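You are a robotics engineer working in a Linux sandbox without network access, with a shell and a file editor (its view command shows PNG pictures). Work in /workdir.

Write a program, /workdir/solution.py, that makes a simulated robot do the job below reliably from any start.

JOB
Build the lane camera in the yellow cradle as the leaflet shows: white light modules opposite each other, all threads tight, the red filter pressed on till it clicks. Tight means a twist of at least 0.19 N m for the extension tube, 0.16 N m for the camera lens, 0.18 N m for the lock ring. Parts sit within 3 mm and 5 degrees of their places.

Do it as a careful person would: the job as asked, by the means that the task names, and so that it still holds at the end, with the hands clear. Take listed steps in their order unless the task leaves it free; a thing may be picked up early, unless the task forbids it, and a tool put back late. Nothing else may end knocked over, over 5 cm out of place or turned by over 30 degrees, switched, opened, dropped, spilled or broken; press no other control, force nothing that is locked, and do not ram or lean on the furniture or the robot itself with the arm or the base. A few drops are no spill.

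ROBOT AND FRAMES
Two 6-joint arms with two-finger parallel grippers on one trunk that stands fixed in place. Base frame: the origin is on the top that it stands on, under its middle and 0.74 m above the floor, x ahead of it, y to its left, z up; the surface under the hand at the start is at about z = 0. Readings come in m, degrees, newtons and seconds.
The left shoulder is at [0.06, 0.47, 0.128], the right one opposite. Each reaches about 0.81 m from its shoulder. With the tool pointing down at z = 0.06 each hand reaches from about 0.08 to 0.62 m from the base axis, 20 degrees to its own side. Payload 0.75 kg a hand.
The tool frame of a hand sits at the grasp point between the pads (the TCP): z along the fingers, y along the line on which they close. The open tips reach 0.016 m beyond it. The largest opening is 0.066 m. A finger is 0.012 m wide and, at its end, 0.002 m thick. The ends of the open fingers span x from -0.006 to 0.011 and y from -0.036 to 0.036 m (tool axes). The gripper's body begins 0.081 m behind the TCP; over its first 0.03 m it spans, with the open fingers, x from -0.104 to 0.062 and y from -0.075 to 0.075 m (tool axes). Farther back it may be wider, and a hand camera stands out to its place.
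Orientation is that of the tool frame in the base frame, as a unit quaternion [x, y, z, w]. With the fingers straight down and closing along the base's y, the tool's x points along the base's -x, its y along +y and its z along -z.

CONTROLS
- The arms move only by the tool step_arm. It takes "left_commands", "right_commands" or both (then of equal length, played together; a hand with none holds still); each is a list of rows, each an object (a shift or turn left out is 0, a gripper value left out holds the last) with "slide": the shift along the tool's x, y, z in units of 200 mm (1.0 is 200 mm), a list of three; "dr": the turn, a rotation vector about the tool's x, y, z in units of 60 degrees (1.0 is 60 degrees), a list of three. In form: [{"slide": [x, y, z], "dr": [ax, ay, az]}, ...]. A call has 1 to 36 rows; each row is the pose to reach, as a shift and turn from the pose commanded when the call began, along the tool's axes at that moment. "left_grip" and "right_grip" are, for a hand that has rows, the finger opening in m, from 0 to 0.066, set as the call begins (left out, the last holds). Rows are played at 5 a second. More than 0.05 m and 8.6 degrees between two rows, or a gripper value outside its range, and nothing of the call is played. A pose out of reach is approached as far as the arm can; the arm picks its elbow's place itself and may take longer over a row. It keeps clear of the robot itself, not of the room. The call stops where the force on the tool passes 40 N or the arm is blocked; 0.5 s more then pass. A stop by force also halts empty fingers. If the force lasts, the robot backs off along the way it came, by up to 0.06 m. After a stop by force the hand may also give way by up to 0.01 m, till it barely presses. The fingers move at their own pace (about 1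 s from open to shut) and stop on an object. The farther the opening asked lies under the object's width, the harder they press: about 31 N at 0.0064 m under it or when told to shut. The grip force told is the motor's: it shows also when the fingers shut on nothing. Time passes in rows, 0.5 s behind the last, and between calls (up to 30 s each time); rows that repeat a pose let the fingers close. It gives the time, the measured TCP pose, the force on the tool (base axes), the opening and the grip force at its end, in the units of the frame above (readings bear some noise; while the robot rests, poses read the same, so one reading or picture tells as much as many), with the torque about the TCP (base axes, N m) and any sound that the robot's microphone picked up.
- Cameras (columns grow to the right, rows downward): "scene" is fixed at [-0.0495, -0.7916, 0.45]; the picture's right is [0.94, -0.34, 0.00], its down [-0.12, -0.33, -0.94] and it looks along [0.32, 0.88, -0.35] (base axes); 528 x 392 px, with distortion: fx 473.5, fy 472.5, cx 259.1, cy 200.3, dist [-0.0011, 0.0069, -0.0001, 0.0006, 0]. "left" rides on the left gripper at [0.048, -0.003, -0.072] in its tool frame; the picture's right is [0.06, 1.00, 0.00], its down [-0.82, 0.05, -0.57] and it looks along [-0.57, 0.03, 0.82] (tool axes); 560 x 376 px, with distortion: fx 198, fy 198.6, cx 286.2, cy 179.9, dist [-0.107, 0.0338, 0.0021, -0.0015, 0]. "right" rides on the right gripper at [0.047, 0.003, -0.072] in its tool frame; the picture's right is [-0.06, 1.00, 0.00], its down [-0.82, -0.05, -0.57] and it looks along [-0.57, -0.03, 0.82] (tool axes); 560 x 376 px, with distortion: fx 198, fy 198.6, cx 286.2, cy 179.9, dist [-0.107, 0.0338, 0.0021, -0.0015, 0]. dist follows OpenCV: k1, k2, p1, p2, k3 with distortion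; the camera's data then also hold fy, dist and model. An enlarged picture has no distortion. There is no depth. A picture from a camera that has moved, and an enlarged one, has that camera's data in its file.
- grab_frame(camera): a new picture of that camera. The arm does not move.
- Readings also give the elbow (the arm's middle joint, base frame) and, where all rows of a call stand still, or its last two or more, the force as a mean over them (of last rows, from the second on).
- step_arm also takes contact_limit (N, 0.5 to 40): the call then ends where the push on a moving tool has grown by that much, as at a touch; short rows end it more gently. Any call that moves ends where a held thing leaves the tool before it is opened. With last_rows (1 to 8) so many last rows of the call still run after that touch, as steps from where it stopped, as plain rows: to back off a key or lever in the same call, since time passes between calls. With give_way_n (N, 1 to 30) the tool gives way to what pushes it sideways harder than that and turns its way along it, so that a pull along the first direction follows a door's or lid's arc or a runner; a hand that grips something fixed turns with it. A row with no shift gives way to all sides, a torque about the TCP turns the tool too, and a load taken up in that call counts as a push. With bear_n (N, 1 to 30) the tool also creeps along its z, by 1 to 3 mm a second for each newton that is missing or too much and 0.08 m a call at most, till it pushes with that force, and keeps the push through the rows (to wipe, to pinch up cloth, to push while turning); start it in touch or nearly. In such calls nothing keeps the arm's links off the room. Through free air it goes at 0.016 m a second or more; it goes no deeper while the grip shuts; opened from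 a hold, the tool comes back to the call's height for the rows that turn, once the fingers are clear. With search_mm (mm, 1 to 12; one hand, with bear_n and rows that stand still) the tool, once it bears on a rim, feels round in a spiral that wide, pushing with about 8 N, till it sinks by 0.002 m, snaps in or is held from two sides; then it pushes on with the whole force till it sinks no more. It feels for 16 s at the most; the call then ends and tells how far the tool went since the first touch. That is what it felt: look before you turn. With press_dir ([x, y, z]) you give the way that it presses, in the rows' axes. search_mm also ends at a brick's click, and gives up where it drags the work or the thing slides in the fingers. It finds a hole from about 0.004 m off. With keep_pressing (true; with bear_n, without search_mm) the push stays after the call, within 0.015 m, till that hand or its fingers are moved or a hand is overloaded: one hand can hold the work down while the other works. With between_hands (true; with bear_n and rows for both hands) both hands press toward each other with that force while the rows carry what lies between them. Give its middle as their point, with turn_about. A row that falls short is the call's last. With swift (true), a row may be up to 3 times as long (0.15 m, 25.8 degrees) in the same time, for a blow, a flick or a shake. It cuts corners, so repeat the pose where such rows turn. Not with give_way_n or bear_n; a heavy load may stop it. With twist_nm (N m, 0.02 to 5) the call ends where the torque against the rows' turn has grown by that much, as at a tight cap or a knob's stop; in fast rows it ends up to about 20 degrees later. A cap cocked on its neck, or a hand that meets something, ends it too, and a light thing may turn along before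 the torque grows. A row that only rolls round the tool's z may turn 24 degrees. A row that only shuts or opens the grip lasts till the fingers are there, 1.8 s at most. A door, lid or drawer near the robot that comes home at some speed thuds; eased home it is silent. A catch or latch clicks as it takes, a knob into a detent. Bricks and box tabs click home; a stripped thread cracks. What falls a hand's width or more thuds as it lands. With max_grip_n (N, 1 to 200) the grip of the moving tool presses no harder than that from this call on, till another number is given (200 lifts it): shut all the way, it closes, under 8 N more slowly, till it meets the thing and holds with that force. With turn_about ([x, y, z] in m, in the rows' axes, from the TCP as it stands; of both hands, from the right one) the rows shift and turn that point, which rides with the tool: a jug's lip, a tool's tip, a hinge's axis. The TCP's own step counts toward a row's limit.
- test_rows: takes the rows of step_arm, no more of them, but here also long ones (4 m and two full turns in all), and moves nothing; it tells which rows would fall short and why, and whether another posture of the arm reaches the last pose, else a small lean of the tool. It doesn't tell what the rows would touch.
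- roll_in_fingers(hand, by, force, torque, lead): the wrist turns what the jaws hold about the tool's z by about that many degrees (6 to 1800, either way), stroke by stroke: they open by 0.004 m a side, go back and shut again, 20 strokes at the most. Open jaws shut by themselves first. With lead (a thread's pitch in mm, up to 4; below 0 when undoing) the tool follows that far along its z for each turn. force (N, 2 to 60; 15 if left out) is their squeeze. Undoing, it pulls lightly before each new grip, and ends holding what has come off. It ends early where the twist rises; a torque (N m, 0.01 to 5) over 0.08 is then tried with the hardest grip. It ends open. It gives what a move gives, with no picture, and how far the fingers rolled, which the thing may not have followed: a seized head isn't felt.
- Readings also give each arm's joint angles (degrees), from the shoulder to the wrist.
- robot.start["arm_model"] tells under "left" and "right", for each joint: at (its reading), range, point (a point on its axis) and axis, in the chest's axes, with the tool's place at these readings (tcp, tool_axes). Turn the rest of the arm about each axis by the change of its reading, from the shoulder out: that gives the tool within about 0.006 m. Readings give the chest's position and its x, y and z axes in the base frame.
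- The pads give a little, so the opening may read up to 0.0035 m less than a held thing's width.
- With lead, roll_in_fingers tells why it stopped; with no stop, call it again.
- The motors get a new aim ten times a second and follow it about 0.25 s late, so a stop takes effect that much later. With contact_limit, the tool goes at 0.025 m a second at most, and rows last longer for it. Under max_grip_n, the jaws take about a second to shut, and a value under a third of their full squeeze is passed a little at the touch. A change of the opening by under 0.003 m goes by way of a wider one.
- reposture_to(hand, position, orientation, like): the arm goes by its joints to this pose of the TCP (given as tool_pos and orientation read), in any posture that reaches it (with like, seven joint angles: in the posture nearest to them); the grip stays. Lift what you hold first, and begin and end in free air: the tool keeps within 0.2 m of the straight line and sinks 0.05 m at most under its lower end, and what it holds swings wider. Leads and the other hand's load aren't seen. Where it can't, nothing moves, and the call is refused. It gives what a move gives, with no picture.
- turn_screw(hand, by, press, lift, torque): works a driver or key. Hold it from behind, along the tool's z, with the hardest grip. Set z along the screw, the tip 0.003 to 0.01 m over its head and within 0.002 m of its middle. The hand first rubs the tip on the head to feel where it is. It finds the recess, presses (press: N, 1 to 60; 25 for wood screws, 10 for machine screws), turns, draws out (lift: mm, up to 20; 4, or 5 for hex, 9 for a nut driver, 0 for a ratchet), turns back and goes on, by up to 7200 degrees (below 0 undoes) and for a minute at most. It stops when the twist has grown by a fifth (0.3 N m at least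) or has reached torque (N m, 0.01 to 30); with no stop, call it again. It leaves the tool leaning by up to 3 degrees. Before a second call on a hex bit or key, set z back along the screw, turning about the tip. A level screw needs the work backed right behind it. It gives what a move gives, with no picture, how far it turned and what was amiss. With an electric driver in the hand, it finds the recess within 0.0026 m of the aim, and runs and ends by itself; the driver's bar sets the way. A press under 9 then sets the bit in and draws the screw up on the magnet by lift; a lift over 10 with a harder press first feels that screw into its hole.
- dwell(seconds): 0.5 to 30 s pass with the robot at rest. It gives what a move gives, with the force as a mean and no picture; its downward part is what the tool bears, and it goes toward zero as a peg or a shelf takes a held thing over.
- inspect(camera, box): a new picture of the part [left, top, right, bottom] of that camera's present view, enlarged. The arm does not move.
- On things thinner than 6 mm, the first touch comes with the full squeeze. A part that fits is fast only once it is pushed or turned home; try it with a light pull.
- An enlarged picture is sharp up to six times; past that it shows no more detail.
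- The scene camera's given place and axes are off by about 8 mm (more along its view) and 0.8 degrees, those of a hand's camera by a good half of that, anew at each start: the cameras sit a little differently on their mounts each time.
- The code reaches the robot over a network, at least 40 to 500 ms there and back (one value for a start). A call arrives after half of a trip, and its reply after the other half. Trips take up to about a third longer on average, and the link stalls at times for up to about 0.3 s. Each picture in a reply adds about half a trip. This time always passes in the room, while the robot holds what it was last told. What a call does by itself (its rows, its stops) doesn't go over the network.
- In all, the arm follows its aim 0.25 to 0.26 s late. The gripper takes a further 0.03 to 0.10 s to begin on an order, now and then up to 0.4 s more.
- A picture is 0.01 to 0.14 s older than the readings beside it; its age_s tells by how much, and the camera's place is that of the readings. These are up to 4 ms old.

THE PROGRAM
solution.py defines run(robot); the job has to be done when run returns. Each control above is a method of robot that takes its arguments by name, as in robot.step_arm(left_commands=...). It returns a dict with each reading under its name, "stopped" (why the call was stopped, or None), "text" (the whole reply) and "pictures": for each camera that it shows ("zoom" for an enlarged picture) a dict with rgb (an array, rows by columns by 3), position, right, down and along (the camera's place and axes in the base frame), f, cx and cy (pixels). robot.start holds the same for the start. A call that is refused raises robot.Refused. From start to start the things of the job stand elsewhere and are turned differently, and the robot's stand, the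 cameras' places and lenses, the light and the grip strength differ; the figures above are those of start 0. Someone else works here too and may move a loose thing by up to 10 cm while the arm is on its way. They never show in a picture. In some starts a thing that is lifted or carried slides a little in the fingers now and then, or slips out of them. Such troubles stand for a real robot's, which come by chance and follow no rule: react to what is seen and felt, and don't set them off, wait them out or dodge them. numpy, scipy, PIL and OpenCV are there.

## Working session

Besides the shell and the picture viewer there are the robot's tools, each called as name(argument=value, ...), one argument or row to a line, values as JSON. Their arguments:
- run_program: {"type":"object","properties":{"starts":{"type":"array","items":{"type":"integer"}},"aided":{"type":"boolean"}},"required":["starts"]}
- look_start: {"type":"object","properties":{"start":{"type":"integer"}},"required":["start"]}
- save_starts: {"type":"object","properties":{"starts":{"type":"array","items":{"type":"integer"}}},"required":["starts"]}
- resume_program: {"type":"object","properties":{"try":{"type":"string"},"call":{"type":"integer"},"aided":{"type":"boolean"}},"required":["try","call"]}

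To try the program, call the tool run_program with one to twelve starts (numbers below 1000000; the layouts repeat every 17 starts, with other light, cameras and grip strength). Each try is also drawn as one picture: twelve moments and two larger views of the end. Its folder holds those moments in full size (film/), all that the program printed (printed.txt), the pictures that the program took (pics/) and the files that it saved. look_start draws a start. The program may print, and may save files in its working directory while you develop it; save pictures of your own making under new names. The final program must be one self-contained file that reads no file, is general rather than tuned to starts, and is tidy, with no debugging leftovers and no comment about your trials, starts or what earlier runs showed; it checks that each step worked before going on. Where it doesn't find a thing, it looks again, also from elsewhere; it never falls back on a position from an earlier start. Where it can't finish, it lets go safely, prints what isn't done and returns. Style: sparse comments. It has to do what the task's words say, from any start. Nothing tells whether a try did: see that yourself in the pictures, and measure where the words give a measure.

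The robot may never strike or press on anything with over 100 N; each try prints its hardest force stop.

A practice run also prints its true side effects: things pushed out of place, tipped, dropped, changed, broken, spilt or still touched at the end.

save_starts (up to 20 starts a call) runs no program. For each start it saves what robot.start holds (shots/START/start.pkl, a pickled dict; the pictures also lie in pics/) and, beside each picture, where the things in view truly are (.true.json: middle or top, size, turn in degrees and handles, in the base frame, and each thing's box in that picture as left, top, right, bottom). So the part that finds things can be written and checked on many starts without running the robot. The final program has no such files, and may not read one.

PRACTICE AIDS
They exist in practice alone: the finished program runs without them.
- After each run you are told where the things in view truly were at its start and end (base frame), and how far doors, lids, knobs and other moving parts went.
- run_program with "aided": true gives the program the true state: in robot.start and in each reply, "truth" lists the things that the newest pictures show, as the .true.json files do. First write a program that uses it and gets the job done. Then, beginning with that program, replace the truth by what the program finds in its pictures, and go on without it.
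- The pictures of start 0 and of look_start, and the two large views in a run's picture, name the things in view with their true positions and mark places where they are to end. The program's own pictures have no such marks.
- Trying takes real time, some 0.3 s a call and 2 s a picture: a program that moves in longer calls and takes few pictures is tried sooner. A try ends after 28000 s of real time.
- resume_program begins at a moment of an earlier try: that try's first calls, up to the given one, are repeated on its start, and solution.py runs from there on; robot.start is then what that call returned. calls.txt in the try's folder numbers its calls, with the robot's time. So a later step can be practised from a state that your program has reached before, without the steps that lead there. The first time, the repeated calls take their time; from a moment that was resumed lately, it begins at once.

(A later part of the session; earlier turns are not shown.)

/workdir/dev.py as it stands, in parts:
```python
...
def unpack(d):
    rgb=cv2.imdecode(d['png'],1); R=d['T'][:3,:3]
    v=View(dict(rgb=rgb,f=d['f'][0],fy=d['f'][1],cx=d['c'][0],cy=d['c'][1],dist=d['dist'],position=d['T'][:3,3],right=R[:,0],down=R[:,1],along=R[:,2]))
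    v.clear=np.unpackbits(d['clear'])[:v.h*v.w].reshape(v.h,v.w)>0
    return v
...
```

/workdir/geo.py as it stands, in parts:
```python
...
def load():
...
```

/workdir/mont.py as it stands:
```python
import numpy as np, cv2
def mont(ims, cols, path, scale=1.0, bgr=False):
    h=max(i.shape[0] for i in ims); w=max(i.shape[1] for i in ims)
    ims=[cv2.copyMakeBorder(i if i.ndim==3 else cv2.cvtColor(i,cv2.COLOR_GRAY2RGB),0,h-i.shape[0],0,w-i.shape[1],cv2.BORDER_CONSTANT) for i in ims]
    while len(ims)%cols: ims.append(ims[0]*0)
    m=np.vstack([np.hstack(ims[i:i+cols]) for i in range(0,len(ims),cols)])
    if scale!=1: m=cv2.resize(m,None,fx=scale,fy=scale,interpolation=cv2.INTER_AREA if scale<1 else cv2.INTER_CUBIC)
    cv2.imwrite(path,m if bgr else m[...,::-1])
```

run_program(
  starts=[47,32,18,22,25,26,27,37],
  aided=true,
)

```text
start 47: the program ran to its end; ended at 796 s after 410 calls; force stops 0; side effects: light module is still touched; picture: runs/020_start47/film.png
truly, at the start (base frame, m): camera body middle [0.101, -0.139, 0.026], turned 82.0 degrees; ring light housing middle [0.134, -0.029, 0.014], turned 174.0 degrees; white light module middle [0.359, -0.352, 0.011], turned -57.0 degrees; red light module middle [0.387, -0.299, 0.011], turned 98.0 degrees; red light module middle [0.028, -0.173, 0.011], turned 8.0 degrees; white light module middle [0.21, -0.155, 0.011], turned -110.0 degrees; red light module middle [0.154, -0.248, 0.011], turned 64.0 degrees; red light module middle [0.21, -0.196, 0.011], turned -104.0 degrees; window cover middle [0.357, -0.176, 0.008], turned 105.0 degrees; extension tube middle [0.257, 0.349, 0.012], turned 32.0 degrees; camera lens middle [0.385, 0.135, 0.044], turned 99.0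 degrees; lock ring middle [0.364, 0.043, 0.007], turned -30.0 degrees; red filter middle [0.265, 0.124, 0.009], turned -118.0 degrees; optics holder middle [0.27, 0.23, 0.005], turned -90.0 degrees; leaflet middle [0.55, -0.035, 0.133], turned -90.0 degrees; module holder middle [0.25, -0.31, 0.005], turned -90.0 degrees
truly, at the end (base frame, m): camera body middle [0.26, -0.02, 0.034], turned 90.0 degrees; ring light housing middle [0.26, -0.019, 0.118], turned 114.0 degrees; white light module middle [0.238, -0.051, 0.119], turned -20.0 degrees; red light module middle [0.387, -0.299, 0.011], turned 98.0 degrees; red light module middle [0.099, -0.135, 0.033], turned 6.0 degrees; red light module middle [0.154, -0.248, 0.011], turned 64.0 degrees; red light module middle [0.21, -0.196, 0.011], turned -104.0 degrees; window cover middle [0.357, -0.176, 0.008], turned 105.0 degrees; extension tube middle [0.26, -0.02, 0.067], turned 27.0 degrees; camera lens middle [0.26, -0.02, 0.117], turned 97.0 degrees; lock ring middle [0.364, 0.043, 0.007], turned -30.0 degrees; red filter middle [0.265, 0.124, 0.009], turned -118.0 degrees; module holder middle [0.25, -0.31, 0.005], turned -90.0 degrees; leaflet middle [0.368, 0.655, 0.133], turned -90.0 degrees; optics holder middle [0.27, 0.23, 0.005], turned -90.0 degrees; filter bowl middle [0.04, 0.655, 0.107], turned -90.0 degrees
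Trying again: the red light module has slipped in the fingers
Trying again: the red light module has shifted in the fingers
Trying again: the red light module has shifted in the fingers
Looking again: there is no room to put the red light module down
Looking again: there is no room to put the red light module down
Giving up: there is no room to put the red light module down. Not fitted: red light module, red light module, red light module, red light module, window cover, lock ring, red filter
While clearing the hands: there is no room to put the red light module down
While clearing the hands: there is no room to put the red light module down
While clearing the hands: there is no room to put the red light module down
cpu 139

start 32: the program ran to its end; ended at 1314 s after 746 calls; force stops 0; side effects: none; picture: runs/020_start32/film.png
truly, at the start (base frame, m): camera body middle [0.2, -0.033, 0.026], turned 72.0 degrees; ring light housing middle [0.146, -0.152, 0.014], turned 10.0 degrees; white light module middle [0.121, -0.282, 0.011], turned 42.0 degrees; red light module middle [0.201, 0.046, 0.011], turned -79.0 degrees; red light module middle [0.196, -0.327, 0.011], turned -31.0 degrees; white light module middle [0.497, -0.212, 0.011], turned -88.0 degrees; red light module middle [0.24, -0.129, 0.011], turned 74.0 degrees; red light module middle [0.422, -0.397, 0.011], turned 17.0 degrees; window cover middle [0.387, -0.108, 0.008], turned -64.0 degrees; extension tube middle [0.112, 0.197, 0.012], turned 60.0 degrees; camera lens middle [0.437, 0.197, 0.02], turned -116.0 degrees; lock ring middle [0.286, 0.171, 0.007], turned -122.0 degrees; red filter middle [0.37, 0.196, 0.009], turned 61.0 degrees; optics holder middle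 [0.334, 0.316, 0.005], turned -79.0 degrees; module holder middle [0.3, -0.26, 0.005], turned -90.0 degrees; leaflet middle [0.585, 0.066, 0.133], turned -87.0 degrees
truly, at the end (base frame, m): camera body middle [0.31, 0.03, 0.034], turned 89.0 degrees; ring light housing middle [0.31, 0.03, 0.118], turned 21.0 degrees; white light module middle [0.304, -0.008, 0.119], turned 48.0 degrees; red light module middle [0.28, 0.054, 0.119], turned -73.0 degrees; red light module middle [0.274, 0.016, 0.119], turned -67.0 degrees; white light module middle [0.315, 0.068, 0.119], turned -22.0 degrees; red light module middle [0.34, 0.006, 0.119], turned -175.0 degrees; red light module middle [0.345, 0.044, 0.119], turned 54.0 degrees; window cover middle [0.31, 0.03, 0.14], turned -20.0 degrees; extension tube middle [0.31, 0.03, 0.067], turned 79.0 degrees; camera lens middle [0.31, 0.03, 0.117], turned 8.0 degrees; lock ring middle [0.31, 0.03, 0.154], turned 134.0 degrees; red filter middle [0.31, 0.03, 0.165], turned 61.0 degrees; steel nest pin middle [0.246, -0.436, 0.041], turned -90.0 degrees; steel nest pin middle [0.3, -0.436, 0.041], turned -90.0 degrees; steel nest pin middle [0.3, -0.49, 0.041], turned -90.0 degrees
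Trying again: the camera lens needs another hold
The camera is built.
cpu 239

start 18: the program ran to its end; ended at 1222 s after 641 calls; force stops 0; side effects: none; picture: runs/020_start18/film.png
truly, at the start (base frame, m): camera body middle [0.203, 0.154, 0.026], turned -50.0 degrees; ring light housing middle [0.091, -0.152, 0.014], turned 83.0 degrees; white light module middle [0.156, -0.343, 0.011], turned 74.0 degrees; red light module middle [0.105, -0.28, 0.011], turned -26.0 degrees; red light module middle [0.174, 0.033, 0.011], turned -110.0 degrees; white light module middle [0.214, -0.065, 0.011], turned 61.0 degrees; red light module middle [0.438, -0.273, 0.011], turned 133.0 degrees; red light module middle [0.378, -0.223, 0.011], turned 132.0 degrees; window cover middle [0.337, -0.108, 0.008], turned -94.0 degrees; extension tube middle [0.378, 0.042, 0.012], turned -160.0 degrees; camera lens middle [0.383, 0.175, 0.044], turned -66.0 degrees; lock ring middle [0.131, -0.023, 0.007], turned -2.0 degrees; red filter middle [0.099, 0.184, 0.009], turned -152.0 degrees; leaflet middle [0.543, 0.027, 0.133], turned -92.0 degrees; module holder middle [0.25, -0.26, 0.005], turned -90.0 degrees; optics holder middle [0.27, 0.28, 0.005], turned -90.0 degrees
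truly, at the end (base frame, m): camera body middle [0.26, 0.03, 0.034], turned -90.0 degrees; ring light housing middle [0.26, 0.03, 0.118], turned 175.0 degrees; white light module middle [0.238, -0.001, 0.119], turned 97.0 degrees; red light module middle [0.222, 0.033, 0.119], turned -109.0 degrees; red light module middle [0.244, 0.065, 0.119], turned -100.0 degrees; white light module middle [0.282, 0.061, 0.119], turned 25.0 degrees; red light module middle [0.276, -0.005, 0.119], turned -128.0 degrees; red light module middle [0.298, 0.026, 0.119], turned 67.0 degrees; window cover middle [0.259, 0.03, 0.14], turned -167.0 degrees; extension tube middle [0.26, 0.03, 0.067], turned -156.0 degrees; camera lens middle [0.26, 0.03, 0.117], turned -60.0 degrees; lock ring middle [0.26, 0.03, 0.154], turned 78.0 degrees; red filter middle [0.26, 0.03, 0.165], turned -121.0 degrees; steel nest pin middle [0.196, -0.436, 0.041], turned -90.0 degrees; steel nest pin middle [0.25, -0.436, 0.041], turned -90.0 degrees; brass datum pin middle [0.304, -0.436, 0.041], turned -90.0 degrees
The camera is built.
cpu 171

start 22: the program ran to its end; ended at 1161 s after 616 calls; force stops 0; side effects: none; picture: runs/020_start22/film.png
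truly, at the start (base frame, m): camera body middle [0.385, 0.183, 0.026], turned 22.0 degrees; ring light housing middle [0.142, -0.053, 0.014], turned -91.0 degrees; white light module middle [0.034, -0.109, 0.011], turned 146.0 degrees; red light module middle [0.368, -0.242, 0.011], turned -78.0 degrees; red light module middle [0.109, -0.284, 0.011], turned 135.0 degrees; white light module middle [0.335, 0.098, 0.011], turned 40.0 degrees; red light module middle [0.415, -0.273, 0.011], turned 38.0 degrees; red light module middle [0.261, -0.372, 0.011], turned -171.0 degrees; window cover middle [0.339, -0.1, 0.008], turned -86.0 degrees; extension tube middle [0.252, 0.384, 0.012], turned 104.0 degrees; camera lens middle [0.268, 0.154, 0.044], turned -151.0 degrees; lock ring middle [0.096, 0.115, 0.007], turned -22.0 degrees; red filter middle [0.348, 0.013, 0.009], turned 51.0 degrees; optics holder middle [0.27, 0.28, 0.005], turned -90.0 degrees; leaflet middle [0.539, 0.03, 0.133], turned -90.0 degrees; module holder middle [0.25, -0.26, 0.005], turned -90.0 degrees
truly, at the end (base frame, m): camera body middle [0.26, 0.03, 0.034], turned 0.0 degrees; ring light housing middle [0.26, 0.03, 0.118], turned -75.0 degrees; white light module middle [0.27, -0.007, 0.119], turned 176.0 degrees; red light module middle [0.224, 0.039, 0.119], turned -153.0 degrees; red light module middle [0.298, 0.02, 0.119], turned 46.0 degrees; white light module middle [0.25, 0.066, 0.119], turned 85.0 degrees; red light module middle [0.233, 0.002, 0.119], turned 68.0 degrees; red light module middle [0.287, 0.057, 0.119], turned -5.0 degrees; window cover middle [0.26, 0.03, 0.14], turned 160.0 degrees; camera lens middle [0.26, 0.03, 0.117], turned -147.0 degrees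; lock ring middle [0.26, 0.03, 0.154], turned -1.0 degrees; red filter middle [0.26, 0.03, 0.165], turned 36.0 degrees; steel nest pin middle [0.25, -0.436, 0.041], turned -90.0 degrees; steel nest pin middle [0.196, -0.436, 0.041], turned -90.0 degrees; brass datum pin middle [0.304, -0.436, 0.041], turned -90.0 degrees; steel nest pin middle [0.25, -0.49, 0.041], turned -90.0 degrees
The camera is built.
cpu 171

start 25: the program ran to its end; ended at 1149 s after 631 calls; force stops 0; side effects: none; picture: runs/020_start25/film.png
truly, at the start (base frame, m): camera body middle [0.437, 0.057, 0.026], turned 21.0 degrees; ring light housing middle [0.153, 0.167, 0.014], turned 54.0 degrees; white light module middle [0.133, -0.164, 0.011], turned 176.0 degrees; red light module middle [0.377, -0.29, 0.011], turned -80.0 degrees; red light module middle [0.233, 0.019, 0.011], turned 161.0 degrees; white light module middle [0.19, 0.06, 0.011], turned 8.0 degrees; red light module middle [0.176, -0.27, 0.011], turned 163.0 degrees; red light module middle [0.096, -0.084, 0.011], turned -24.0 degrees; window cover middle [0.328, -0.075, 0.008], turned -94.0 degrees; extension tube middle [0.439, 0.239, 0.012], turned 130.0 degrees; camera lens middle [0.229, 0.409, 0.044], turned -148.0 degrees; lock ring middle [0.302, 0.211, 0.007], turned -74.0 degrees; red filter middle [0.301, 0.391, 0.009], turned 95.0 degrees; module holder middle [0.3, -0.21, 0.005], turned -90.0 degrees; optics holder middle [0.32, 0.33, 0.005], turned -90.0 degrees; leaflet middle [0.589, 0.08, 0.133], turned -90.0 degrees
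truly, at the end (base frame, m): camera body middle [0.31, 0.08, 0.034], turned 89.0 degrees; ring light housing middle [0.31, 0.08, 0.118], turned 72.0 degrees; white light module middle [0.335, 0.052, 0.119], turned -156.0 degrees; red light module middle [0.298, 0.044, 0.119], turned -68.0 degrees; red light module middle [0.272, 0.071, 0.119], turned -100.0 degrees; white light module middle [0.284, 0.108, 0.119], turned 93.0 degrees; red light module middle [0.347, 0.088, 0.119], turned -95.0 degrees; red light module middle [0.321, 0.116, 0.119], turned -58.0 degrees; window cover middle [0.31, 0.08, 0.14], turned -51.0 degrees; extension tube middle [0.31, 0.08, 0.067], turned -131.0 degrees; camera lens middle [0.31, 0.08, 0.117], turned -128.0 degrees; lock ring middle [0.31, 0.08, 0.154], turned -157.0 degrees; red filter middle [0.31, 0.08, 0.165], turned 130.0 degrees; steel nest pin middle [0.246, -0.386, 0.041], turned -90.0 degrees; steel nest pin middle [0.3, -0.44, 0.041], turned -90.0 degrees; steel nest pin middle [0.3, -0.386, 0.041], turned -90.0 degrees
Trying again: the lock ring is not where it was
The camera is built.
cpu 189

start 26: the program ran to its end; ended at 1019 s after 582 calls; force stops 0; side effects: none; picture: runs/020_start26/film.png
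truly, at the start (base frame, m): camera body middle [0.404, 0.146, 0.026], turned 34.0 degrees; ring light housing middle [0.144, -0.159, 0.014], turned -48.0 degrees; white light module middle [0.221, -0.052, 0.011], turned -130.0 degrees; red light module middle [0.322, 0.08, 0.011], turned -173.0 degrees; red light module middle [0.434, -0.367, 0.011], turned 172.0 degrees; white light module middle [0.162, -0.34, 0.011], turned 90.0 degrees; red light module middle [0.288, -0.155, 0.011], turned -174.0 degrees; red light module middle [0.508, -0.277, 0.011], turned 50.0 degrees; window cover middle [0.413, -0.154, 0.008], turned -87.0 degrees; extension tube middle [0.311, 0.344, 0.012], turned 47.0 degrees; lock ring middle [0.408, 0.022, 0.007], turned -171.0 degrees; red filter middle [0.222, 0.057, 0.009], turned -22.0 degrees; optics holder middle [0.32, 0.23, 0.005], turned -90.0 degrees; leaflet middle [0.6, 0.0, 0.133], turned -89.0 degrees; module holder middle [0.3, -0.31, 0.005], turned -90.0 degrees; leaflet middle [0.418, 0.655, 0.133], turned -90.0 degrees
truly, at the end (base frame, m): camera body middle [0.31, -0.02, 0.034], turned 0.0 degrees; ring light housing middle [0.31, -0.02, 0.118], turned -66.0 degrees; white light module middle [0.333, 0.011, 0.119], turned -166.0 degrees; red light module middle [0.295, 0.015, 0.119], turned 166.0 degrees; red light module middle [0.326, -0.055, 0.119], turned -88.0 degrees; white light module middle [0.288, -0.051, 0.119], turned 128.0 degrees; red light module middle [0.348, -0.024, 0.119], turned -121.0 degrees; red light module middle [0.272, -0.016, 0.119], turned -46.0 degrees; window cover middle [0.31, -0.02, 0.14], turned -76.0 degrees; extension tube middle [0.31, -0.02, 0.067], turned 38.0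 degrees; camera lens middle [0.31, -0.02, 0.117], turned -53.0 degrees; lock ring middle [0.31, -0.02, 0.154], turned 45.0 degrees; red filter middle [0.31, -0.02, 0.165], turned -141.0 degrees; steel nest pin middle [0.246, -0.486, 0.041], turned -90.0 degrees; steel nest pin middle [0.3, -0.486, 0.041], turned -90.0 degrees; brass datum pin middle [0.354, -0.486, 0.041], turned -90.0 degrees
The camera is built.
cpu 179

start 27: the program ran to its end; ended at 1371 s after 750 calls; force stops 0; side effects: none; picture: runs/020_start27/film.png
truly, at the start (base frame, m): camera body middle [0.247, 0.243, 0.026], turned 45.0 degrees; ring light housing middle [0.119, 0.189, 0.014], turned 66.0 degrees; white light module middle [0.317, -0.114, 0.011], turned -143.0 degrees; red light module middle [0.256, -0.069, 0.011], turned 46.0 degrees; red light module middle [0.445, -0.029, 0.011], turned -118.0 degrees; white light module middle [0.346, -0.316, 0.011], turned 141.0 degrees; red light module middle [0.081, -0.143, 0.011], turned -85.0 degrees; red light module middle [0.251, -0.022, 0.011], turned 103.0 degrees; window cover middle [0.405, 0.19, 0.008], turned 11.0 degrees; extension tube middle [0.394, -0.017, 0.012], turned 67.0 degrees; camera lens middle [0.123, 0.338, 0.044], turned -85.0 degrees; lock ring middle [0.189, 0.06, 0.007], turned 85.0 degrees; red filter middle [0.41, 0.09, 0.009], turned -112.0 degrees; module holder middle [0.3, -0.21, 0.005], turned -90.0 degrees; optics holder middle [0.32, 0.33, 0.005], turned -90.0 degrees; leaflet middle [0.589, 0.08, 0.133], turned -90.0 degrees
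truly, at the end (base frame, m): camera body middle [0.31, 0.08, 0.034], turned 0.0 degrees; ring light housing middle [0.31, 0.08, 0.118], turned 78.0 degrees; white light module middle [0.338, 0.055, 0.119], turned -124.0 degrees; red light module middle [0.318, 0.118, 0.119], turned 19.0 degrees; red light module middle [0.274, 0.069, 0.119], turned 34.0 degrees; white light module middle [0.282, 0.106, 0.119], turned 98.0 degrees; red light module middle [0.347, 0.092, 0.119], turned -20.0 degrees; red light module middle [0.302, 0.043, 0.119], turned 76.0 degrees; window cover middle [0.31, 0.08, 0.14], turned -128.0 degrees; camera lens middle [0.31, 0.08, 0.117], turned -94.0 degrees; lock ring middle [0.31, 0.08, 0.154], turned 149.0 degrees; red filter middle [0.31, 0.08, 0.165], turned -113.0 degrees; steel nest pin middle [0.246, -0.386, 0.041], turned -90.0 degrees; steel nest pin middle [0.3, -0.44, 0.041], turned -90.0 degrees; steel nest pin middle [0.3, -0.386, 0.041], turned -90.0 degrees; steel nest pin middle [0.246, -0.494, 0.041], turned -90.0 degrees
The camera is built.
cpu 223

start 37: the program ran to its end; ended at 1125 s after 646 calls; force stops 0; side effects: none; picture: runs/020_start37/film.png
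truly, at the start (base frame, m): camera body middle [0.258, 0.193, 0.026], turned 5.0 degrees; ring light housing middle [0.197, -0.05, 0.014], turned -92.0 degrees; white light module middle [0.132, -0.221, 0.011], turned 133.0 degrees; red light module middle [0.081, 0.056, 0.011], turned 91.0 degrees; red light module middle [0.403, -0.167, 0.011], turned 83.0 degrees; white light module middle [0.095, -0.09, 0.011], turned -47.0 degrees; red light module middle [0.12, 0.057, 0.011], turned 165.0 degrees; red light module middle [0.375, 0.089, 0.011], turned 147.0 degrees; window cover middle [0.335, -0.068, 0.008], turned -87.0 degrees; extension tube middle [0.148, 0.158, 0.012], turned -98.0 degrees; camera lens middle [0.242, 0.372, 0.024], turned -141.0 degrees; lock ring middle [0.078, 0.154, 0.007], turned 128.0 degrees; red filter middle [0.264, 0.262, 0.009], turned -169.0 degrees; steel nest pin middle [0.304, -0.494, 0.041], turned -90.0 degrees; brass datum pin middle [0.304, -0.386, 0.041], turned -90.0 degrees; steel nest pin middle [0.25, -0.494, 0.041], turned -90.0 degrees
truly, at the end (base frame, m): camera body middle [0.26, 0.08, 0.034], turned 0.0 degrees; ring light housing middle [0.26, 0.081, 0.118], turned -78.0 degrees; white light module middle [0.268, 0.043, 0.119], turned -21.0 degrees; red light module middle [0.289, 0.106, 0.119], turned 72.0 degrees; red light module middle [0.232, 0.055, 0.119], turned 141.0 degrees; white light module middle [0.253, 0.118, 0.119], turned -50.0 degrees; red light module middle [0.296, 0.068, 0.119], turned -18.0 degrees; red light module middle [0.224, 0.092, 0.119], turned 173.0 degrees; window cover middle [0.26, 0.08, 0.14], turned -45.0 degrees; extension tube middle [0.26, 0.08, 0.067],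 turned -64.0 degrees; camera lens middle [0.26, 0.08, 0.117], turned -72.0 degrees; lock ring middle [0.26, 0.08, 0.154], turned 146.0 degrees; red filter middle [0.26, 0.08, 0.165], turned -169.0 degrees; steel nest pin middle [0.196, -0.386, 0.041], turned -90.0 degrees; steel nest pin middle [0.25, -0.386, 0.041], turned -90.0 degrees; steel nest pin middle [0.25, -0.44, 0.041], turned -90.0 degrees
The camera is built.
cpu 181
```

```bash
cd /workdir; grep -n "!!!!" runs/020_start47/log.txt | cut -c1-160 | head; n=$(grep -n "!!!!" runs/020_start47/log.txt | head -1 | cut -d: -f1); sed -n "$((n-22)),$((n+45))p" runs/020_start47/log.txt | cut -c1-210
```

```text
281:!!!! insert Retry('the red light module has slipped in the fingers')
303:!!!! pick Retry('the red light module has shifted in the fingers')
336:!!!! pick Retry('the red light module has shifted in the fingers')
340:!!!! put_aside Impossible('there is no room to put the red light module down')
343:!!!! put_aside Impossible('there is no room to put the red light module down')
346:!!!! put_aside Impossible('there is no room to put the red light module down')
350:!!!! put_aside Impossible('there is no room to put the red light module down')
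353:!!!! put_aside Impossible('there is no room to put the red light module down')
356:!!!! put_aside Impossible('there is no room to put the red light module down')
    settle x0 [ 0.1  0.   0.6  0.  -0.1  0. ]
    misfit [ 0.1 11.1  0.1]
    c321 t=642 {'contact_limit': 5} F=[-0.4, -0.7, 2.4] Tz=0.01 w=0.0185 g=27.1 j6=12.8 stopped in row 17 (right hand): the force on the tool changed by as mu 
    misfit [ 0.8 -0.8  1. ]
  look 96 r white 0.83 [-0.4  0.   0.3  0.1 -0.6]; housing 0.82 [ 0.  0. -0. -0. -0.]; lens 0.63  TRUE [0.283, 0.012] z0.108 yaw-176 tilt1
    misfit [ 0.9 -1.3  1.6]
t=646 c324 CHECK_SEAT right white[284.7  11.7 107.8] 1
  look 97 r white 0.94 [-0.3  0.  -0.4 -0.5  0.3]; housing 0.79 [-0.5 -0.   0.1  0.  -0.1]; lens 0.81  TRUE [0.283, 0.012] z0.108 yaw-176 tilt0
    misfit [ 0.2 -0.5  0.6]
t=646 c325 FIT_PART red
t=646 c325 PICK red[  28.5 -172.8    0.1] right cost0.1 [105.   0.   0.]
  look 98 r red 0.96 [ 1.2  0.   0.1  0.  -0. ]  TRUE [0.028, -0.173] z0.0 yaw8 tilt0
    settle x1 [-0.7 -0.2  0.3  0.1 -0.2 -0.1]
  look 99 r red 0.97 [ 0.1 -0.1  0.   0.1  0. ]  TRUE [0.028, -0.173] z0.0 yaw8 tilt0
    settle x1 [ 0.4  0.1 -0.8 -0.1  0.1  0.4]
  look 100 r red 0.97 [-0.3  0.3  0.   0.1 -0. ]  TRUE [0.028, -0.173] z0.0 yaw8 tilt0
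    settle x1 [-0.1  0.  -0.3  0.  -0.2 -0.1]
    c334 t=662 {'max_grip_n': 200, 'right_grip': 0.0} F=[0.2, 0.3, 5.5] Tz=-0.05 w=0.0185 g=27.4 j6=-6.8  
  look 101 r red 0.98 [ 0.2  0.   0.4 -0.  -0.3]  TRUE [0.029, -0.173] z0.018 yaw7 tilt0
t=664 c336 INSERT right  5
    c337 t=667 {} F=[-0.4, 2.7, 0.2] Tz=0.03 w=0.0 g=19.3 j6=-13.8 stopped in row 9 (right hand): the held thing left the tool; the comma 
    c338 t=669 {'right_grip': 0.0} F=[-0.7, 2.8, 0.6] Tz=0.02 w=0.0 g=19.3 j6=-13.8  
!!!! insert Retry('the red light module has slipped in the fingers')
t=669 c338 SEEK_ON_STACK red[  56.5 -143.5  172.6]
t=669 c338 SEEK red[  56.5 -143.5  172.6]
  look 102 r cradle 0.87; housing 0.89 
   id 103 at [  34.2 -211.4] 34: red 0.47 up=1.0
  look 104 r  
   id 105 at [3.4 5.2] 193: cover 0.16 up=1.0
   id 106 at [  33.5 -211.9] 38: red 0.50 up=-0.0
  look 107 r cradle 0.68; housing 0.73; lens 0.58; body 0.61 
   id 108 at [9.2 6.8] 260: module holder 0.11 up=1.0
   id 109 at [  33. -213.] 36: red 0.49 up=1.0
t=689 c350 FIT_PART red
t=689 c350 PICK red[  32.9 -210.9    0. ] right cost0.0 [90.  0.  0.]
  look 110 r red 0.50 [ 0.  -0.8  0.2  0.2 -0. ]  TRUE [0.032, -0.212] z0.0 yaw5 tilt180
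    settle x1 [ 1.3  0.4  0.8 -0.1 -0.3  0.4]
  look 111 r red 0.50 [-0.1 -0.1  0.1  0.2 -0.1]  TRUE [0.032, -0.212] z0.0 yaw5 tilt180
    settle x1 [ 0.3 -0.5 -1.2 -0.  -0.1 -0.5]
  look 112 r red 0.50 [ 0.3  0.7  0.1  0.1 -0. ]  TRUE [0.032, -0.212] z0.0 yaw5 tilt180
    settle x1 [-0.4  0.2  0.2  0.1  0.1  0.2]
    c359 t=709 {'max_grip_n': 200, 'right_grip': 0.0} F=[-1.1, -0.3, 4.7] Tz=0.01 w=0.0184 g=27.0 j6=8.5  
  look 113 r red 0.42 [ 0.  0.  0. -0.  0.]  TRUE [0.033, -0.212] z0.019 yaw5 tilt180
  look 114 r red 0.40 [ 0.  0.  0. -0.  0.]  TRUE [0.033, -0.212] z0.019 yaw5 tilt180
!!!! pick Retry('the red light module has shifted in the fingers')
t=711 c362 PUT_ASIDE right
  look 115 r red 0.38 [ 0.  0.  0. -0.  0.]  TRUE [0.033, -0.211] z0.02 yaw5 tilt180
  look 116 r red 0.42 [ 0.  0.  0. -0.  0.]  TRUE [0.033, -0.211] z0.02 yaw5 tilt180
t=711 c364 SET_DOWN right    False
  look 117 r cradle 0.32; lens 0.47; red 0.39 
  look 118 r red 0.39 [ 0.  0.  0. -0.  0.]  TRUE [0.098, -0.135] z0.049 yaw5 tilt179
  look 119 r red 0.38 [ 0.  0.  0. -0.  0.]  TRUE [0.098, -0.135] z0.049 yaw5 tilt179
    c369 t=726 {'contact_limit': 5} F=[0.3, 0.6, 2.3] Tz=0.01 w=0.0184 g=27.3 j6=-5.4 stopped in row 30 (right hand): the force on the tool changed by as mu 
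  look 120 r red 0.42 [0. 0. 0. 0. 0.]  TRUE [0.098, -0.136] z0.0 yaw5 tilt179
  look 121 r red 0.43 [0. 0. 0. 0. 0.]  TRUE [0.098, -0.136] z0.0 yaw5 tilt179
t=729 c373 SEEK_ON_STACK red[  99.5 -136.5   -1.4]
t=729 c373 SEEK red[  99.5 -136.5   -1.4]
  look 122 r cradle 0.83; housing 0.79; lens 0.60; body 0.52 
   id 123 at [  99.4 -135.4] 36: red 0.50 up=1.0
  look 124 r cradle 0.85; housing 0.88 
   id 125 at [  98.7 -134.8] 37: red 0.48 up=1.0
  look 126 r  
   id 127 at [  98.7 -136.3] 36: red 0.47 up=1.0
  look 128 r cradle 0.93 
   id 129 at [228.5 188.5] 97: tube 0.09 up=1.0
   id 130 at [ 100.1 -134.7] 36: red 0.49 up=1.0
t=759 c388 FIT_PART red
t=759 c388 PICK red[  99.2 -135.4    0. ] right cost0.0 [90.  0.  0.]
```

```bash
cd /workdir && sed -n 326,345p runs/020_start47/log.txt | cut -c1-200; python3 - <<'E'
exec(open('dev.py').read())
L={l['n']:l for l in pickle.load(open('runs/020_start47/data.pkl','rb'))[1]}
ims=[unpack(L[n]['view']).rgb for n in (98,103,110,112)]
ims+=[cv2.imread(f'runs/020_start47/v{n}.jpg')[...,::-1] for n in (134,135)]
mont(ims,3,'tmp/a.png')
E
```

```text
t=759 c388 PICK red[  99.2 -135.4    0. ] right cost0.0 [90.  0.  0.]
  look 131 r red 0.49 [-0.3 -0.8  0.2  0.2 -0. ]  TRUE [0.098, -0.136] z0.0 yaw5 tilt179
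    settle x1 [ 0.6 -0.5 -0.9  0.2 -0.  -0. ]
  look 132 r red 0.50 [-0.1  0.2  0.1  0.2 -0. ]  TRUE [0.098, -0.136] z0.0 yaw5 tilt179
    settle x1 [-0.8 -0.7  0.7 -0.1  0.1  0.1]
  look 133 r red 0.50 [-0.  -0.1  0.   0.1 -0. ]  TRUE [0.098, -0.136] z0.0 yaw5 tilt179
    settle x4 [-0.2  1.   0.5  0.1 -0.1  0.1]
    c400 t=782 {'max_grip_n': 200, 'right_grip': 0.0} F=[0.0, 0.4, 4.4] Tz=0.01 w=0.0181 g=27.2 j6=-4.0  
  look 134 r red 0.38 [ 0.  0.  0.  0. -0.]  TRUE [0.099, -0.137] z0.019 yaw6 tilt179
  look 135 r red 0.41 [ 0.  0.  0.  0. -0.]  TRUE [0.099, -0.136] z0.019 yaw6 tilt179
!!!! pick Retry('the red light module has shifted in the fingers')
t=784 c403 PUT_ASIDE right
  look 136 r red 0.38 [ 0.  0.  0.  0. -0.]  TRUE [0.099, -0.136] z0.019 yaw6 tilt179
  look 137 r red 0.48 [  4.    0.3 -12.5   0.2 -18.7]  TRUE [0.099, -0.136] z0.019 yaw6 tilt179
!!!! put_aside Impossible('there is no room to put the red light module down')
t=784 c405 PUT_ASIDE right
  look 138 r red 0.48 [ 0.2  0.  -0.7 -0.1 -0.5]  TRUE [0.099, -0.136] z0.02 yaw6 tilt179
!!!! put_aside Impossible('there is no room to put the red light module down')
t=784 c406 PUT_ASIDE right
  look 139 r red 0.48 [ 0.1  0.  -0.2 -0.1 -0.1]  TRUE [0.099, -0.135] z0.02 yaw6 tilt179
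```

View /workdir/tmp/a.png

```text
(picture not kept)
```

```bash
cd /workdir && sed -n 1,361p src/a_vision.py
```

```text
from collections import namedtuple
from contextlib import suppress
from functools import lru_cache

import cv2
import numpy as np
from scipy import ndimage
from scipy.spatial.distance import cdist
from scipy.spatial.transform import Rotation as Rot

MM = 1e-3
UP = np.array([0.0, 0.0, 1.0])
SEEN = 0.45  # the share of a shape's edges that a picture has to show


def unit(v):
    return v / np.maximum(np.linalg.norm(v, axis=-1, keepdims=True), 1e-12)


def wrap(a, period=2 * np.pi):
    return (a + period / 2) % period - period / 2


def expm(w):
    return cv2.Rodrigues(np.asarray(w, float))[0]


def logm(R):
    return Rot.from_matrix(R).as_rotvec()


def rotz(a):
    return expm([0, 0, a])


def align(a, b):
    """The least rotation that takes the unit vector a to b."""
    axis = np.cross(a, b)
    return expm(unit(axis) * np.arctan2(np.linalg.norm(axis), a @ b))


def bearing(v):
    return np.arctan2(v[1], v[0])


def frame(p=(0, 0, 0), R=None):
    T = np.eye(4)
    T[:3, 3] = p
    if R is not None:
        T[:3, :3] = R
    return T


def inv(T):
    return frame(-T[:3, :3].T @ T[:3, 3], T[:3, :3].T)


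def apply(T, X):
    return X @ T[:3, :3].T + T[:3, 3]


def nudge(T, d):
    """Shift a pose by d[:3] and turn it by d[3:] about its own origin, in the outer axes."""
    return frame(T[:3, 3] + d[:3], expm(d[3:]) @ T[:3, :3])


def diff(A, B):
    return np.r_[A[:3, 3] - B[:3, 3], logm(A[:3, :3] @ B[:3, :3].T)]


class View:
    """A picture with its lens; T is the camera's pose in the frame that is worked in."""

    def __init__(self, pic):
        self.rgb = pic['rgb']
        self.h, self.w = self.rgb.shape[:2]
        self.f = np.array([pic['f'], pic.get('fy', pic['f'])])
        self.c = np.array([pic['cx'], pic['cy']])
        self.dist = np.array(pic.get('dist', np.zeros(5)), float)
        axes = np.array([pic['right'], pic['down'], pic['along']]).T
        self.read = frame(pic['position'], Rot.from_matrix(axes).as_matrix())
        self.T = self.read.copy()
        self.img = cv2.GaussianBlur(np.sqrt(self.rgb.astype(np.float32) + 8), (0, 0), 0.7)
        self.clear, self.fields = np.ones((self.h, self.w), bool), {}
        self.tool, self.jaws = np.eye(4), 0.0

    def project(self, X):
        c = (X - self.T[:3, 3]) @ self.T[:3, :3]
        z = np.maximum(c[..., 2], 1e-3)
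        x, y = c[..., 0] / z, c[..., 1] / z
        k1, k2, p1, p2, _ = self.dist
        if k1:
            r2 = np.minimum(x * x + y * y, 9)
            g = 1 + k1 * r2 + k2 * r2 * r2
            x, y = (x * g + 2 * p1 * x * y + p2 * (r2 + 2 * x * x), y * g + p1 * (r2 + 2 * y * y) + 2 * p2 * x * y)
        return np.stack([x, y], -1) * self.f + self.c

    def rays(self, uv):
        uv = np.asarray(uv, float)
        K = np.array([[self.f[0], 0, self.c[0]], [0, self.f[1], self.c[1]], [0, 0, 1]])
        stop = (cv2.TERM_CRITERIA_COUNT, 30, 0)
        n = cv2.undistortPointsIter(uv.reshape(-1, 1, 2), K, self.dist, None, None, stop).reshape(-1, 2)
        return (unit(np.c_[n, np.ones(len(n))]) @ self.T[:3, :3].T).reshape(uv.shape[:-1] + (3,))

    def on_plane(self, uv, z):
        d = self.rays(uv)
        return self.T[:3, 3] + d * ((z - self.T[2, 3]) / np.minimum(d[..., 2:], -1e-3))

    def sees(self, uv, X=None):
        """Which pixels are in the picture and off the fingers; these don't hide points X that lie between them."""
        between = X is not None and np.abs(apply(inv(self.T @ self.tool), X)[:, 1]) < self.jaws / 2 - 3 * MM
        return ((uv > 2) & (uv < [self.w - 3, self.h - 3])).all(-1) & (self.at(self.clear, uv) | between)

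    def at(self, img, uv):
        return img[np.clip(uv[..., 1] + 0.5, 0, self.h - 1).astype(int), np.clip(uv[..., 0] + 0.5, 0, self.w - 1).astype(int)]

    def hull(self, X, grow=0):
        """The pixels within the outline of the points X, grown by so many pixels."""
        mask = np.zeros((self.h, self.w), np.uint8)
        if ((X - self.T[:3, 3]) @ self.T[:3, 2]).min() > 0.005:
            corners = cv2.convexHull(np.round(self.project(X)).clip(-5000, 5000).astype(np.int32))
            cv2.fillConvexPoly(mask, corners, 1)
            cv2.polylines(mask, [corners], True, 1, 2 * int(grow) + 1)
        return mask > 0

    def sample(self, img, uv):
        flat = uv.reshape(-1, 2).astype(np.float32)
        n = len(flat)
        flat = np.pad(flat, ((0, -n % 256), (0, 0))).reshape(-1, 256, 2)
        out = cv2.remap(img, flat, None, cv2.INTER_LINEAR, borderMode=cv2.BORDER_REPLICATE)
        return out.reshape((-1,) + img.shape[2:])[:n].reshape(uv.shape[:-1] + img.shape[2:])

    def scale(self, X):
        """Pixels for each metre at X."""
        return self.f[0] / max((X - self.T[:3, 3]) @ self.T[:3, 2], 0.02)


class Shape:
    """A part as the edges that show on it and the solids that hide them; sizes are given in mm."""

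    def __init__(self, fold=0, dark=False):
        self.fold, self.dark = fold, dark  # fold is how often it repeats in a turn; 0 if it is round
        self.points, self.tangents = np.zeros((0, 3)), np.zeros((0, 3))
        self.sides, self.tubes, self.boxes, self.glass = [], [], [], []

    def _add(self, points, tangents):
        self.points = np.vstack([self.points, points * MM])
        self.tangents = np.vstack([self.tangents, tangents])
        self.middle = (self.points.min(0) + self.points.max(0)) / 2
        self.radius = np.linalg.norm(self.points - self.middle, axis=1).max()
        return self

    def circle(self, r, z, at=(0, 0), n=60):
        a = (np.arange(n) + 0.5) * 2 * np.pi / n
        c, s = np.cos(a), np.sin(a)
        return self._add(np.c_[at[0] + r * c, at[1] + r * s, np.full(n, z)], np.c_[-s, c, 0 * a])

    def line(self, a, b, n=16):
        a, b = np.array(a, float), np.array(b, float)
        t = np.linspace(0.1, 0.9, n)[:, None]
        return self._add(a + t * (b - a), np.tile(unit(b - a), (n, 1)))

    def rect(self, hx, hy, z, n=16):
        c = [(hx, hy, z), (-hx, hy, z), (-hx, -hy, z), (hx, -hy, z)]
        for i in range(4):
            self.line(c[i - 1], c[i], n)
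        return self

    def tube(self, r_in, r_out, z0, z1, side=0):
        self.tubes.append(np.array([r_in, r_out, z0, z1]) * MM)
        if side:
            self.sides.append((r_out * MM, z0 * MM, z1 * MM, side))
        return self

    def box(self, lo, hi):
        self.boxes.append(np.array([lo, hi]) * MM)
        return self

    def pane(self, r, z0, z1):
        self.glass.append(np.array([0, r, z0, z1]) * MM)
        return self

    def distance(self, P):
        """How far the points P lie outside the part, taken as having no holes."""
        rho, z = np.hypot(P[:, 0], P[:, 1]), P[:, 2]
        gaps = [np.c_[rho - r, np.maximum(z0 - z, z - z1)] for _, r, z0, z1 in self.tubes + self.glass]
        gaps += [np.maximum(lo - P, P - hi) for lo, hi in self.boxes]
        return np.min([np.linalg.norm(np.maximum(g, 0), axis=1) + np.minimum(g.max(1), 0) for g in gaps], axis=0)

    def outline(self, eye):
        """Edge points and tangents for a camera at eye, in the part's frame."""
        P, D = [self.points], [self.tangents]
        rho = np.hypot(eye[0], eye[1])
        for r, z0, z1, n in self.sides:
            for sign in (1, -1):
                a = bearing(eye) + sign * np.arccos(min(r / max(rho, 1e-6), 1))
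                P.append(np.c_[np.full(n, r * np.cos(a)), np.full(n, r * np.sin(a)),
                               z0 + (z1 - z0) * np.linspace(0.12, 0.88, n)])
                D.append(np.tile(sign * UP, (n, 1)))
        return np.vstack(P), np.vstack(D)

    def hides(self, P, eye, slack=0.25 * MM):
        """Which of the points P lie behind this part as seen from eye."""
        d = eye - P
        d = np.where(np.abs(d) < 1e-9, 1e-9, d)
        hit = np.zeros(len(P), bool)
        a, b, c = (d[:, :2] ** 2).sum(1), (P[:, :2] * d[:, :2]).sum(1), (P[:, :2] ** 2).sum(1)
        for r_in, r_out, z0, z1 in self.tubes:
            ta, tb = (z0 + slack - P[:, 2]) / d[:, 2], (z1 - slack - P[:, 2]) / d[:, 2]
            t0, t1 = np.maximum(np.minimum(ta, tb), 0), np.minimum(np.maximum(ta, tb), 1)
            tm = np.clip(-b / a, t0, np.maximum(t0, t1))
            near = a * tm * tm + 2 * b * tm + c
            far = np.maximum(a * t0 * t0 + 2 * b * t0, a * t1 * t1 + 2 * b * t1) + c
            hit |= (t1 > t0) & (near < (r_out - slack) ** 2) & (far > (r_in + slack if r_in else 0) ** 2)
        for lo, hi in self.boxes:
            ta, tb = (lo + slack - P) / d, (hi - slack - P) / d
            hit |= np.minimum(np.maximum(ta, tb).min(1), 1) > np.maximum(np.minimum(ta, tb).max(1), 0)
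        return hit


def visible_edges(view, shape, T, others=()):
    """The edges that the view should show: points, pixels, pixel normals, and which get lighter along the normal."""
    eye = view.T[:3, 3]
    local = apply(inv(T), eye)
    P, D = shape.outline(local)
    ok = ~shape.hides(P, local)
    X = apply(T, P)
    for other, To in others:
        back = inv(To)
        ok &= ~other.hides(apply(back, X), apply(back, eye), -0.7 * MM)
    uv = view.project(X)
    t = view.project(X + D @ T[:3, :3].T * 1e-4) - uv
    ok &= view.sees(uv, X) & ((X - eye) @ view.T[:3, 2] > 0.02)
    return X[ok], uv[ok], unit(t[ok])[:, ::-1] * [-1, 1], shape.dark & (np.flatnonzero(ok) >= len(shape.points))


def find_edges(view, uv, normals, rising, reach):
    """Offset along each normal to the likeliest edge within reach pixels, and its weight."""
    n = int(np.ceil(reach)) + 2
    s = np.arange(-n, n + 1.0)
    along = normals[:, ::-1] * [1, -1]
    at = uv[:, None, None] + s[:, None, None] * normals[:, None, None] \
        + np.array([-1.5, 0, 1.5])[:, None] * along[:, None, None]
    colour = view.sample(view.img, at).mean(2)
    step = colour[:, 2:] - colour[:, :-2]
    g = np.linalg.norm(step, axis=-1) * ~(rising[:, None] & (step.sum(-1) < 0))
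    mid = g[:, 1:-1]
    worth = np.where((mid >= g[:, :-2]) & (mid >= g[:, 2:]), mid / (mid + 1.2), 0) * np.exp(-(s[2:-2] / reach) ** 2)
    k = worth.argmax(1)
    i = np.arange(len(uv))
    lo, peak, hi = g[i, k], g[i, k + 1], g[i, k + 2]
    offset = s[2:-2][k] + np.clip(0.5 * (lo - hi) / np.minimum(lo - 2 * peak + hi, -1e-6), -0.5, 0.5)
    return offset, np.where(worth[i, k] > 0, np.clip((peak - 0.2) / 0.6, 0, 1), 0)


def edge_rows(view, X, uv, normals, pivot):
    """How the edge offsets change when the points shift and turn about pivot."""
    J = np.stack([((view.project(X + e * 1e-4) - uv) * normals).sum(1) * 1e4 for e in np.eye(3)], 1)
    return np.c_[J, np.cross(X - pivot, J)]


def edge_field(view, shrink):
    """Edge direction (as a doubled angle) times edge strength, at a reduced size."""
    if shrink not in view.fields:
        img = cv2.resize(view.img, None, fx=shrink, fy=shrink, interpolation=cv2.INTER_AREA)
        gx, gy = (cv2.Sobel(img, cv2.CV_32F, *d, ksize=3, scale=0.25) for d in ((1, 0), (0, 1)))
        xx, yy, xy = (gx * gx).sum(2), (gy * gy).sum(2), (gx * gy).sum(2)
        field = np.dstack([xx - yy, 2 * xy]) / (xx + yy + 0.8 ** 2)[..., None]
        view.fields[shrink] = cv2.GaussianBlur(field, (0, 0), 0.6)
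    return view.fields[shrink]


def search(view, shape, poses, radius, others=(), grain=MM, within=None):
    """The score of the pose that matches best after a level shift within radius, and that shifted pose."""
    scale = view.scale(apply(poses[0], shape.middle))
    shrink = min(1.0, max(round(1 / (scale * grain), 2), 0.05))
    n = int(radius * scale * shrink) + 1
    field = edge_field(view, shrink)
    if within is not None:
        small = cv2.resize(within.astype(np.uint8) * 255, field.shape[1::-1], interpolation=cv2.INTER_AREA)
        field = field * (cv2.dilate(small, np.ones((5, 5))) > 0)[..., None]
    field = cv2.copyMakeBorder(field, n, n, n, n, cv2.BORDER_CONSTANT)
    best, move = (-1.0, poses[0]), np.zeros(2)
    for T in poses:
        _, uv, normals, _ = visible_edges(view, shape, T, others)
        if len(uv) < 20:
            continue
        px = np.round((uv + 0.5) * shrink - 0.5).astype(int).clip(0, np.array(field.shape[1::-1]) - 2 * n - 1)
        lo, hi = px.min(0), px.max(0) + 1
        stencil = np.zeros((hi[1] - lo[1], hi[0] - lo[0], 2), np.float32)
        doubled = np.c_[normals[:, 0] ** 2 - normals[:, 1] ** 2, 2 * normals[:, 0] * normals[:, 1]]
        np.add.at(stencil, (px[:, 1] - lo[1], px[:, 0] - lo[0]), doubled / len(uv))
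        scores = cv2.matchTemplate(field[lo[1]:hi[1] + 2 * n, lo[0]:hi[0] + 2 * n], stencil, cv2.TM_CCORR)
        _, score, _, at = cv2.minMaxLoc(scores)
        if score > best[0]:
            best, move = (score, T), (np.array(at) - n) / shrink
    middle = apply(best[1], shape.middle)
    return best[0], frame(view.on_plane(view.project(middle) + move, middle[2]) - middle) @ best[1]


def turned(shape, T, w):
    """T turned about the shape's middle by the rotation vector w."""
    middle = apply(T, shape.middle)
    return frame(middle, expm(w)) @ frame(-middle) @ T


def edge_terms(view, shape, T, reach, others=()):
    """Normal equations of the edge fit for a nudge of T, and the share of edges that are met."""
    X, uv, normals, rising = visible_edges(view, shape, T, others)
    if len(X) < 12:
        return np.zeros((6, 6)), np.zeros(6), 0.0
    scale = view.scale(X.mean(0))
    span = max(reach * scale, 2.0)
    offset, weight = find_edges(view, uv, normals, rising, span)
    noise = np.hypot(0.3, 0.15 * MM * scale)
    met = np.mean(weight * np.exp(-0.5 * (offset / (2 * noise)) ** 2))
    weight = weight / (1 + (offset / (0.4 * span)) ** 2) ** 2 / noise ** 2 * min(1.0, 40 / len(X))
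    J = edge_rows(view, X, uv, normals, T[:3, 3])
    return J.T @ (J * weight[:, None]), J.T @ (weight * offset), met


def fit(view, shape, T, prior, S, others=(), grain=MM):
    """Refine T on the picture's edges, held to prior with covariance S. Gives pose, information and match."""
    W = np.linalg.inv(S)
    for reach in np.r_[np.geomspace(2 * grain, MM, 3 + int(grain / MM)), np.array([0.7, 0.7, 0.5, 0.5, 0.5]) * MM]:
        H, g, met = edge_terms(view, shape, T, reach, others)
        T = nudge(T, np.linalg.solve(H + W, g + W @ diff(prior, T)))
    return T, H, met


def locate(view, shape, T, S, others=()):
    """Fit a shape whose expected pose T has covariance S, searching first if that is wide."""
    if len(visible_edges(view, shape, T, others)[0]) < 20:
        return T, np.zeros((6, 6)), 0.0
    middle, size = apply(T, shape.middle), shape.radius
    G = np.c_[np.eye(3), np.cross(middle - T[:3, 3], np.eye(3))]
    sight = middle - view.T[:3, 3]
    ray, C = unit(sight), G @ S @ G.T
    across = np.eye(3) - np.outer(ray, ray)
    wide = np.sqrt(np.linalg.eigvalsh(across @ C @ across)[-1])
    axis = T[:3, 2] if shape.fold else np.linalg.eigh(across_axis(T, S))[1][:, -1]
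    swing = np.sqrt(axis @ S[3:, 3:] @ axis)
    near = fit(view, shape, T, T, S, others)
    if max(wide, 0.6 * swing * size) < 0.8 * MM:
        return near
    grain = max(MM, size / 40) if wide > 5 * MM else MM

    def steps(sigma, step, most):
        n = min(int(2.5 * sigma / step), most)
        return np.arange(-n, n + 1) * step
    poses = [turned(shape, frame(sight * k) @ T, axis * a)
             for k in steps(np.sqrt(ray @ C @ ray) / np.linalg.norm(sight), grain / size, 3)
             for a in steps(swing, 1.5 * grain / size, 10)]
    far = fit(view, shape, search(view, shape, poses, 3.5 * wide + MM, others, grain)[1], T, S, others, grain)
    return max(near, far, key=lambda f: f[2] - 0.006 * diff(f[0], T) @ np.linalg.solve(S, diff(f[0], T)))


def across_axis(T, S):
    """The covariance of the turns that tip the axis of T."""
    across = np.eye(3) - np.outer(T[:3, 2], T[:3, 2])
    return across @ S[3:, 3:] @ across
```

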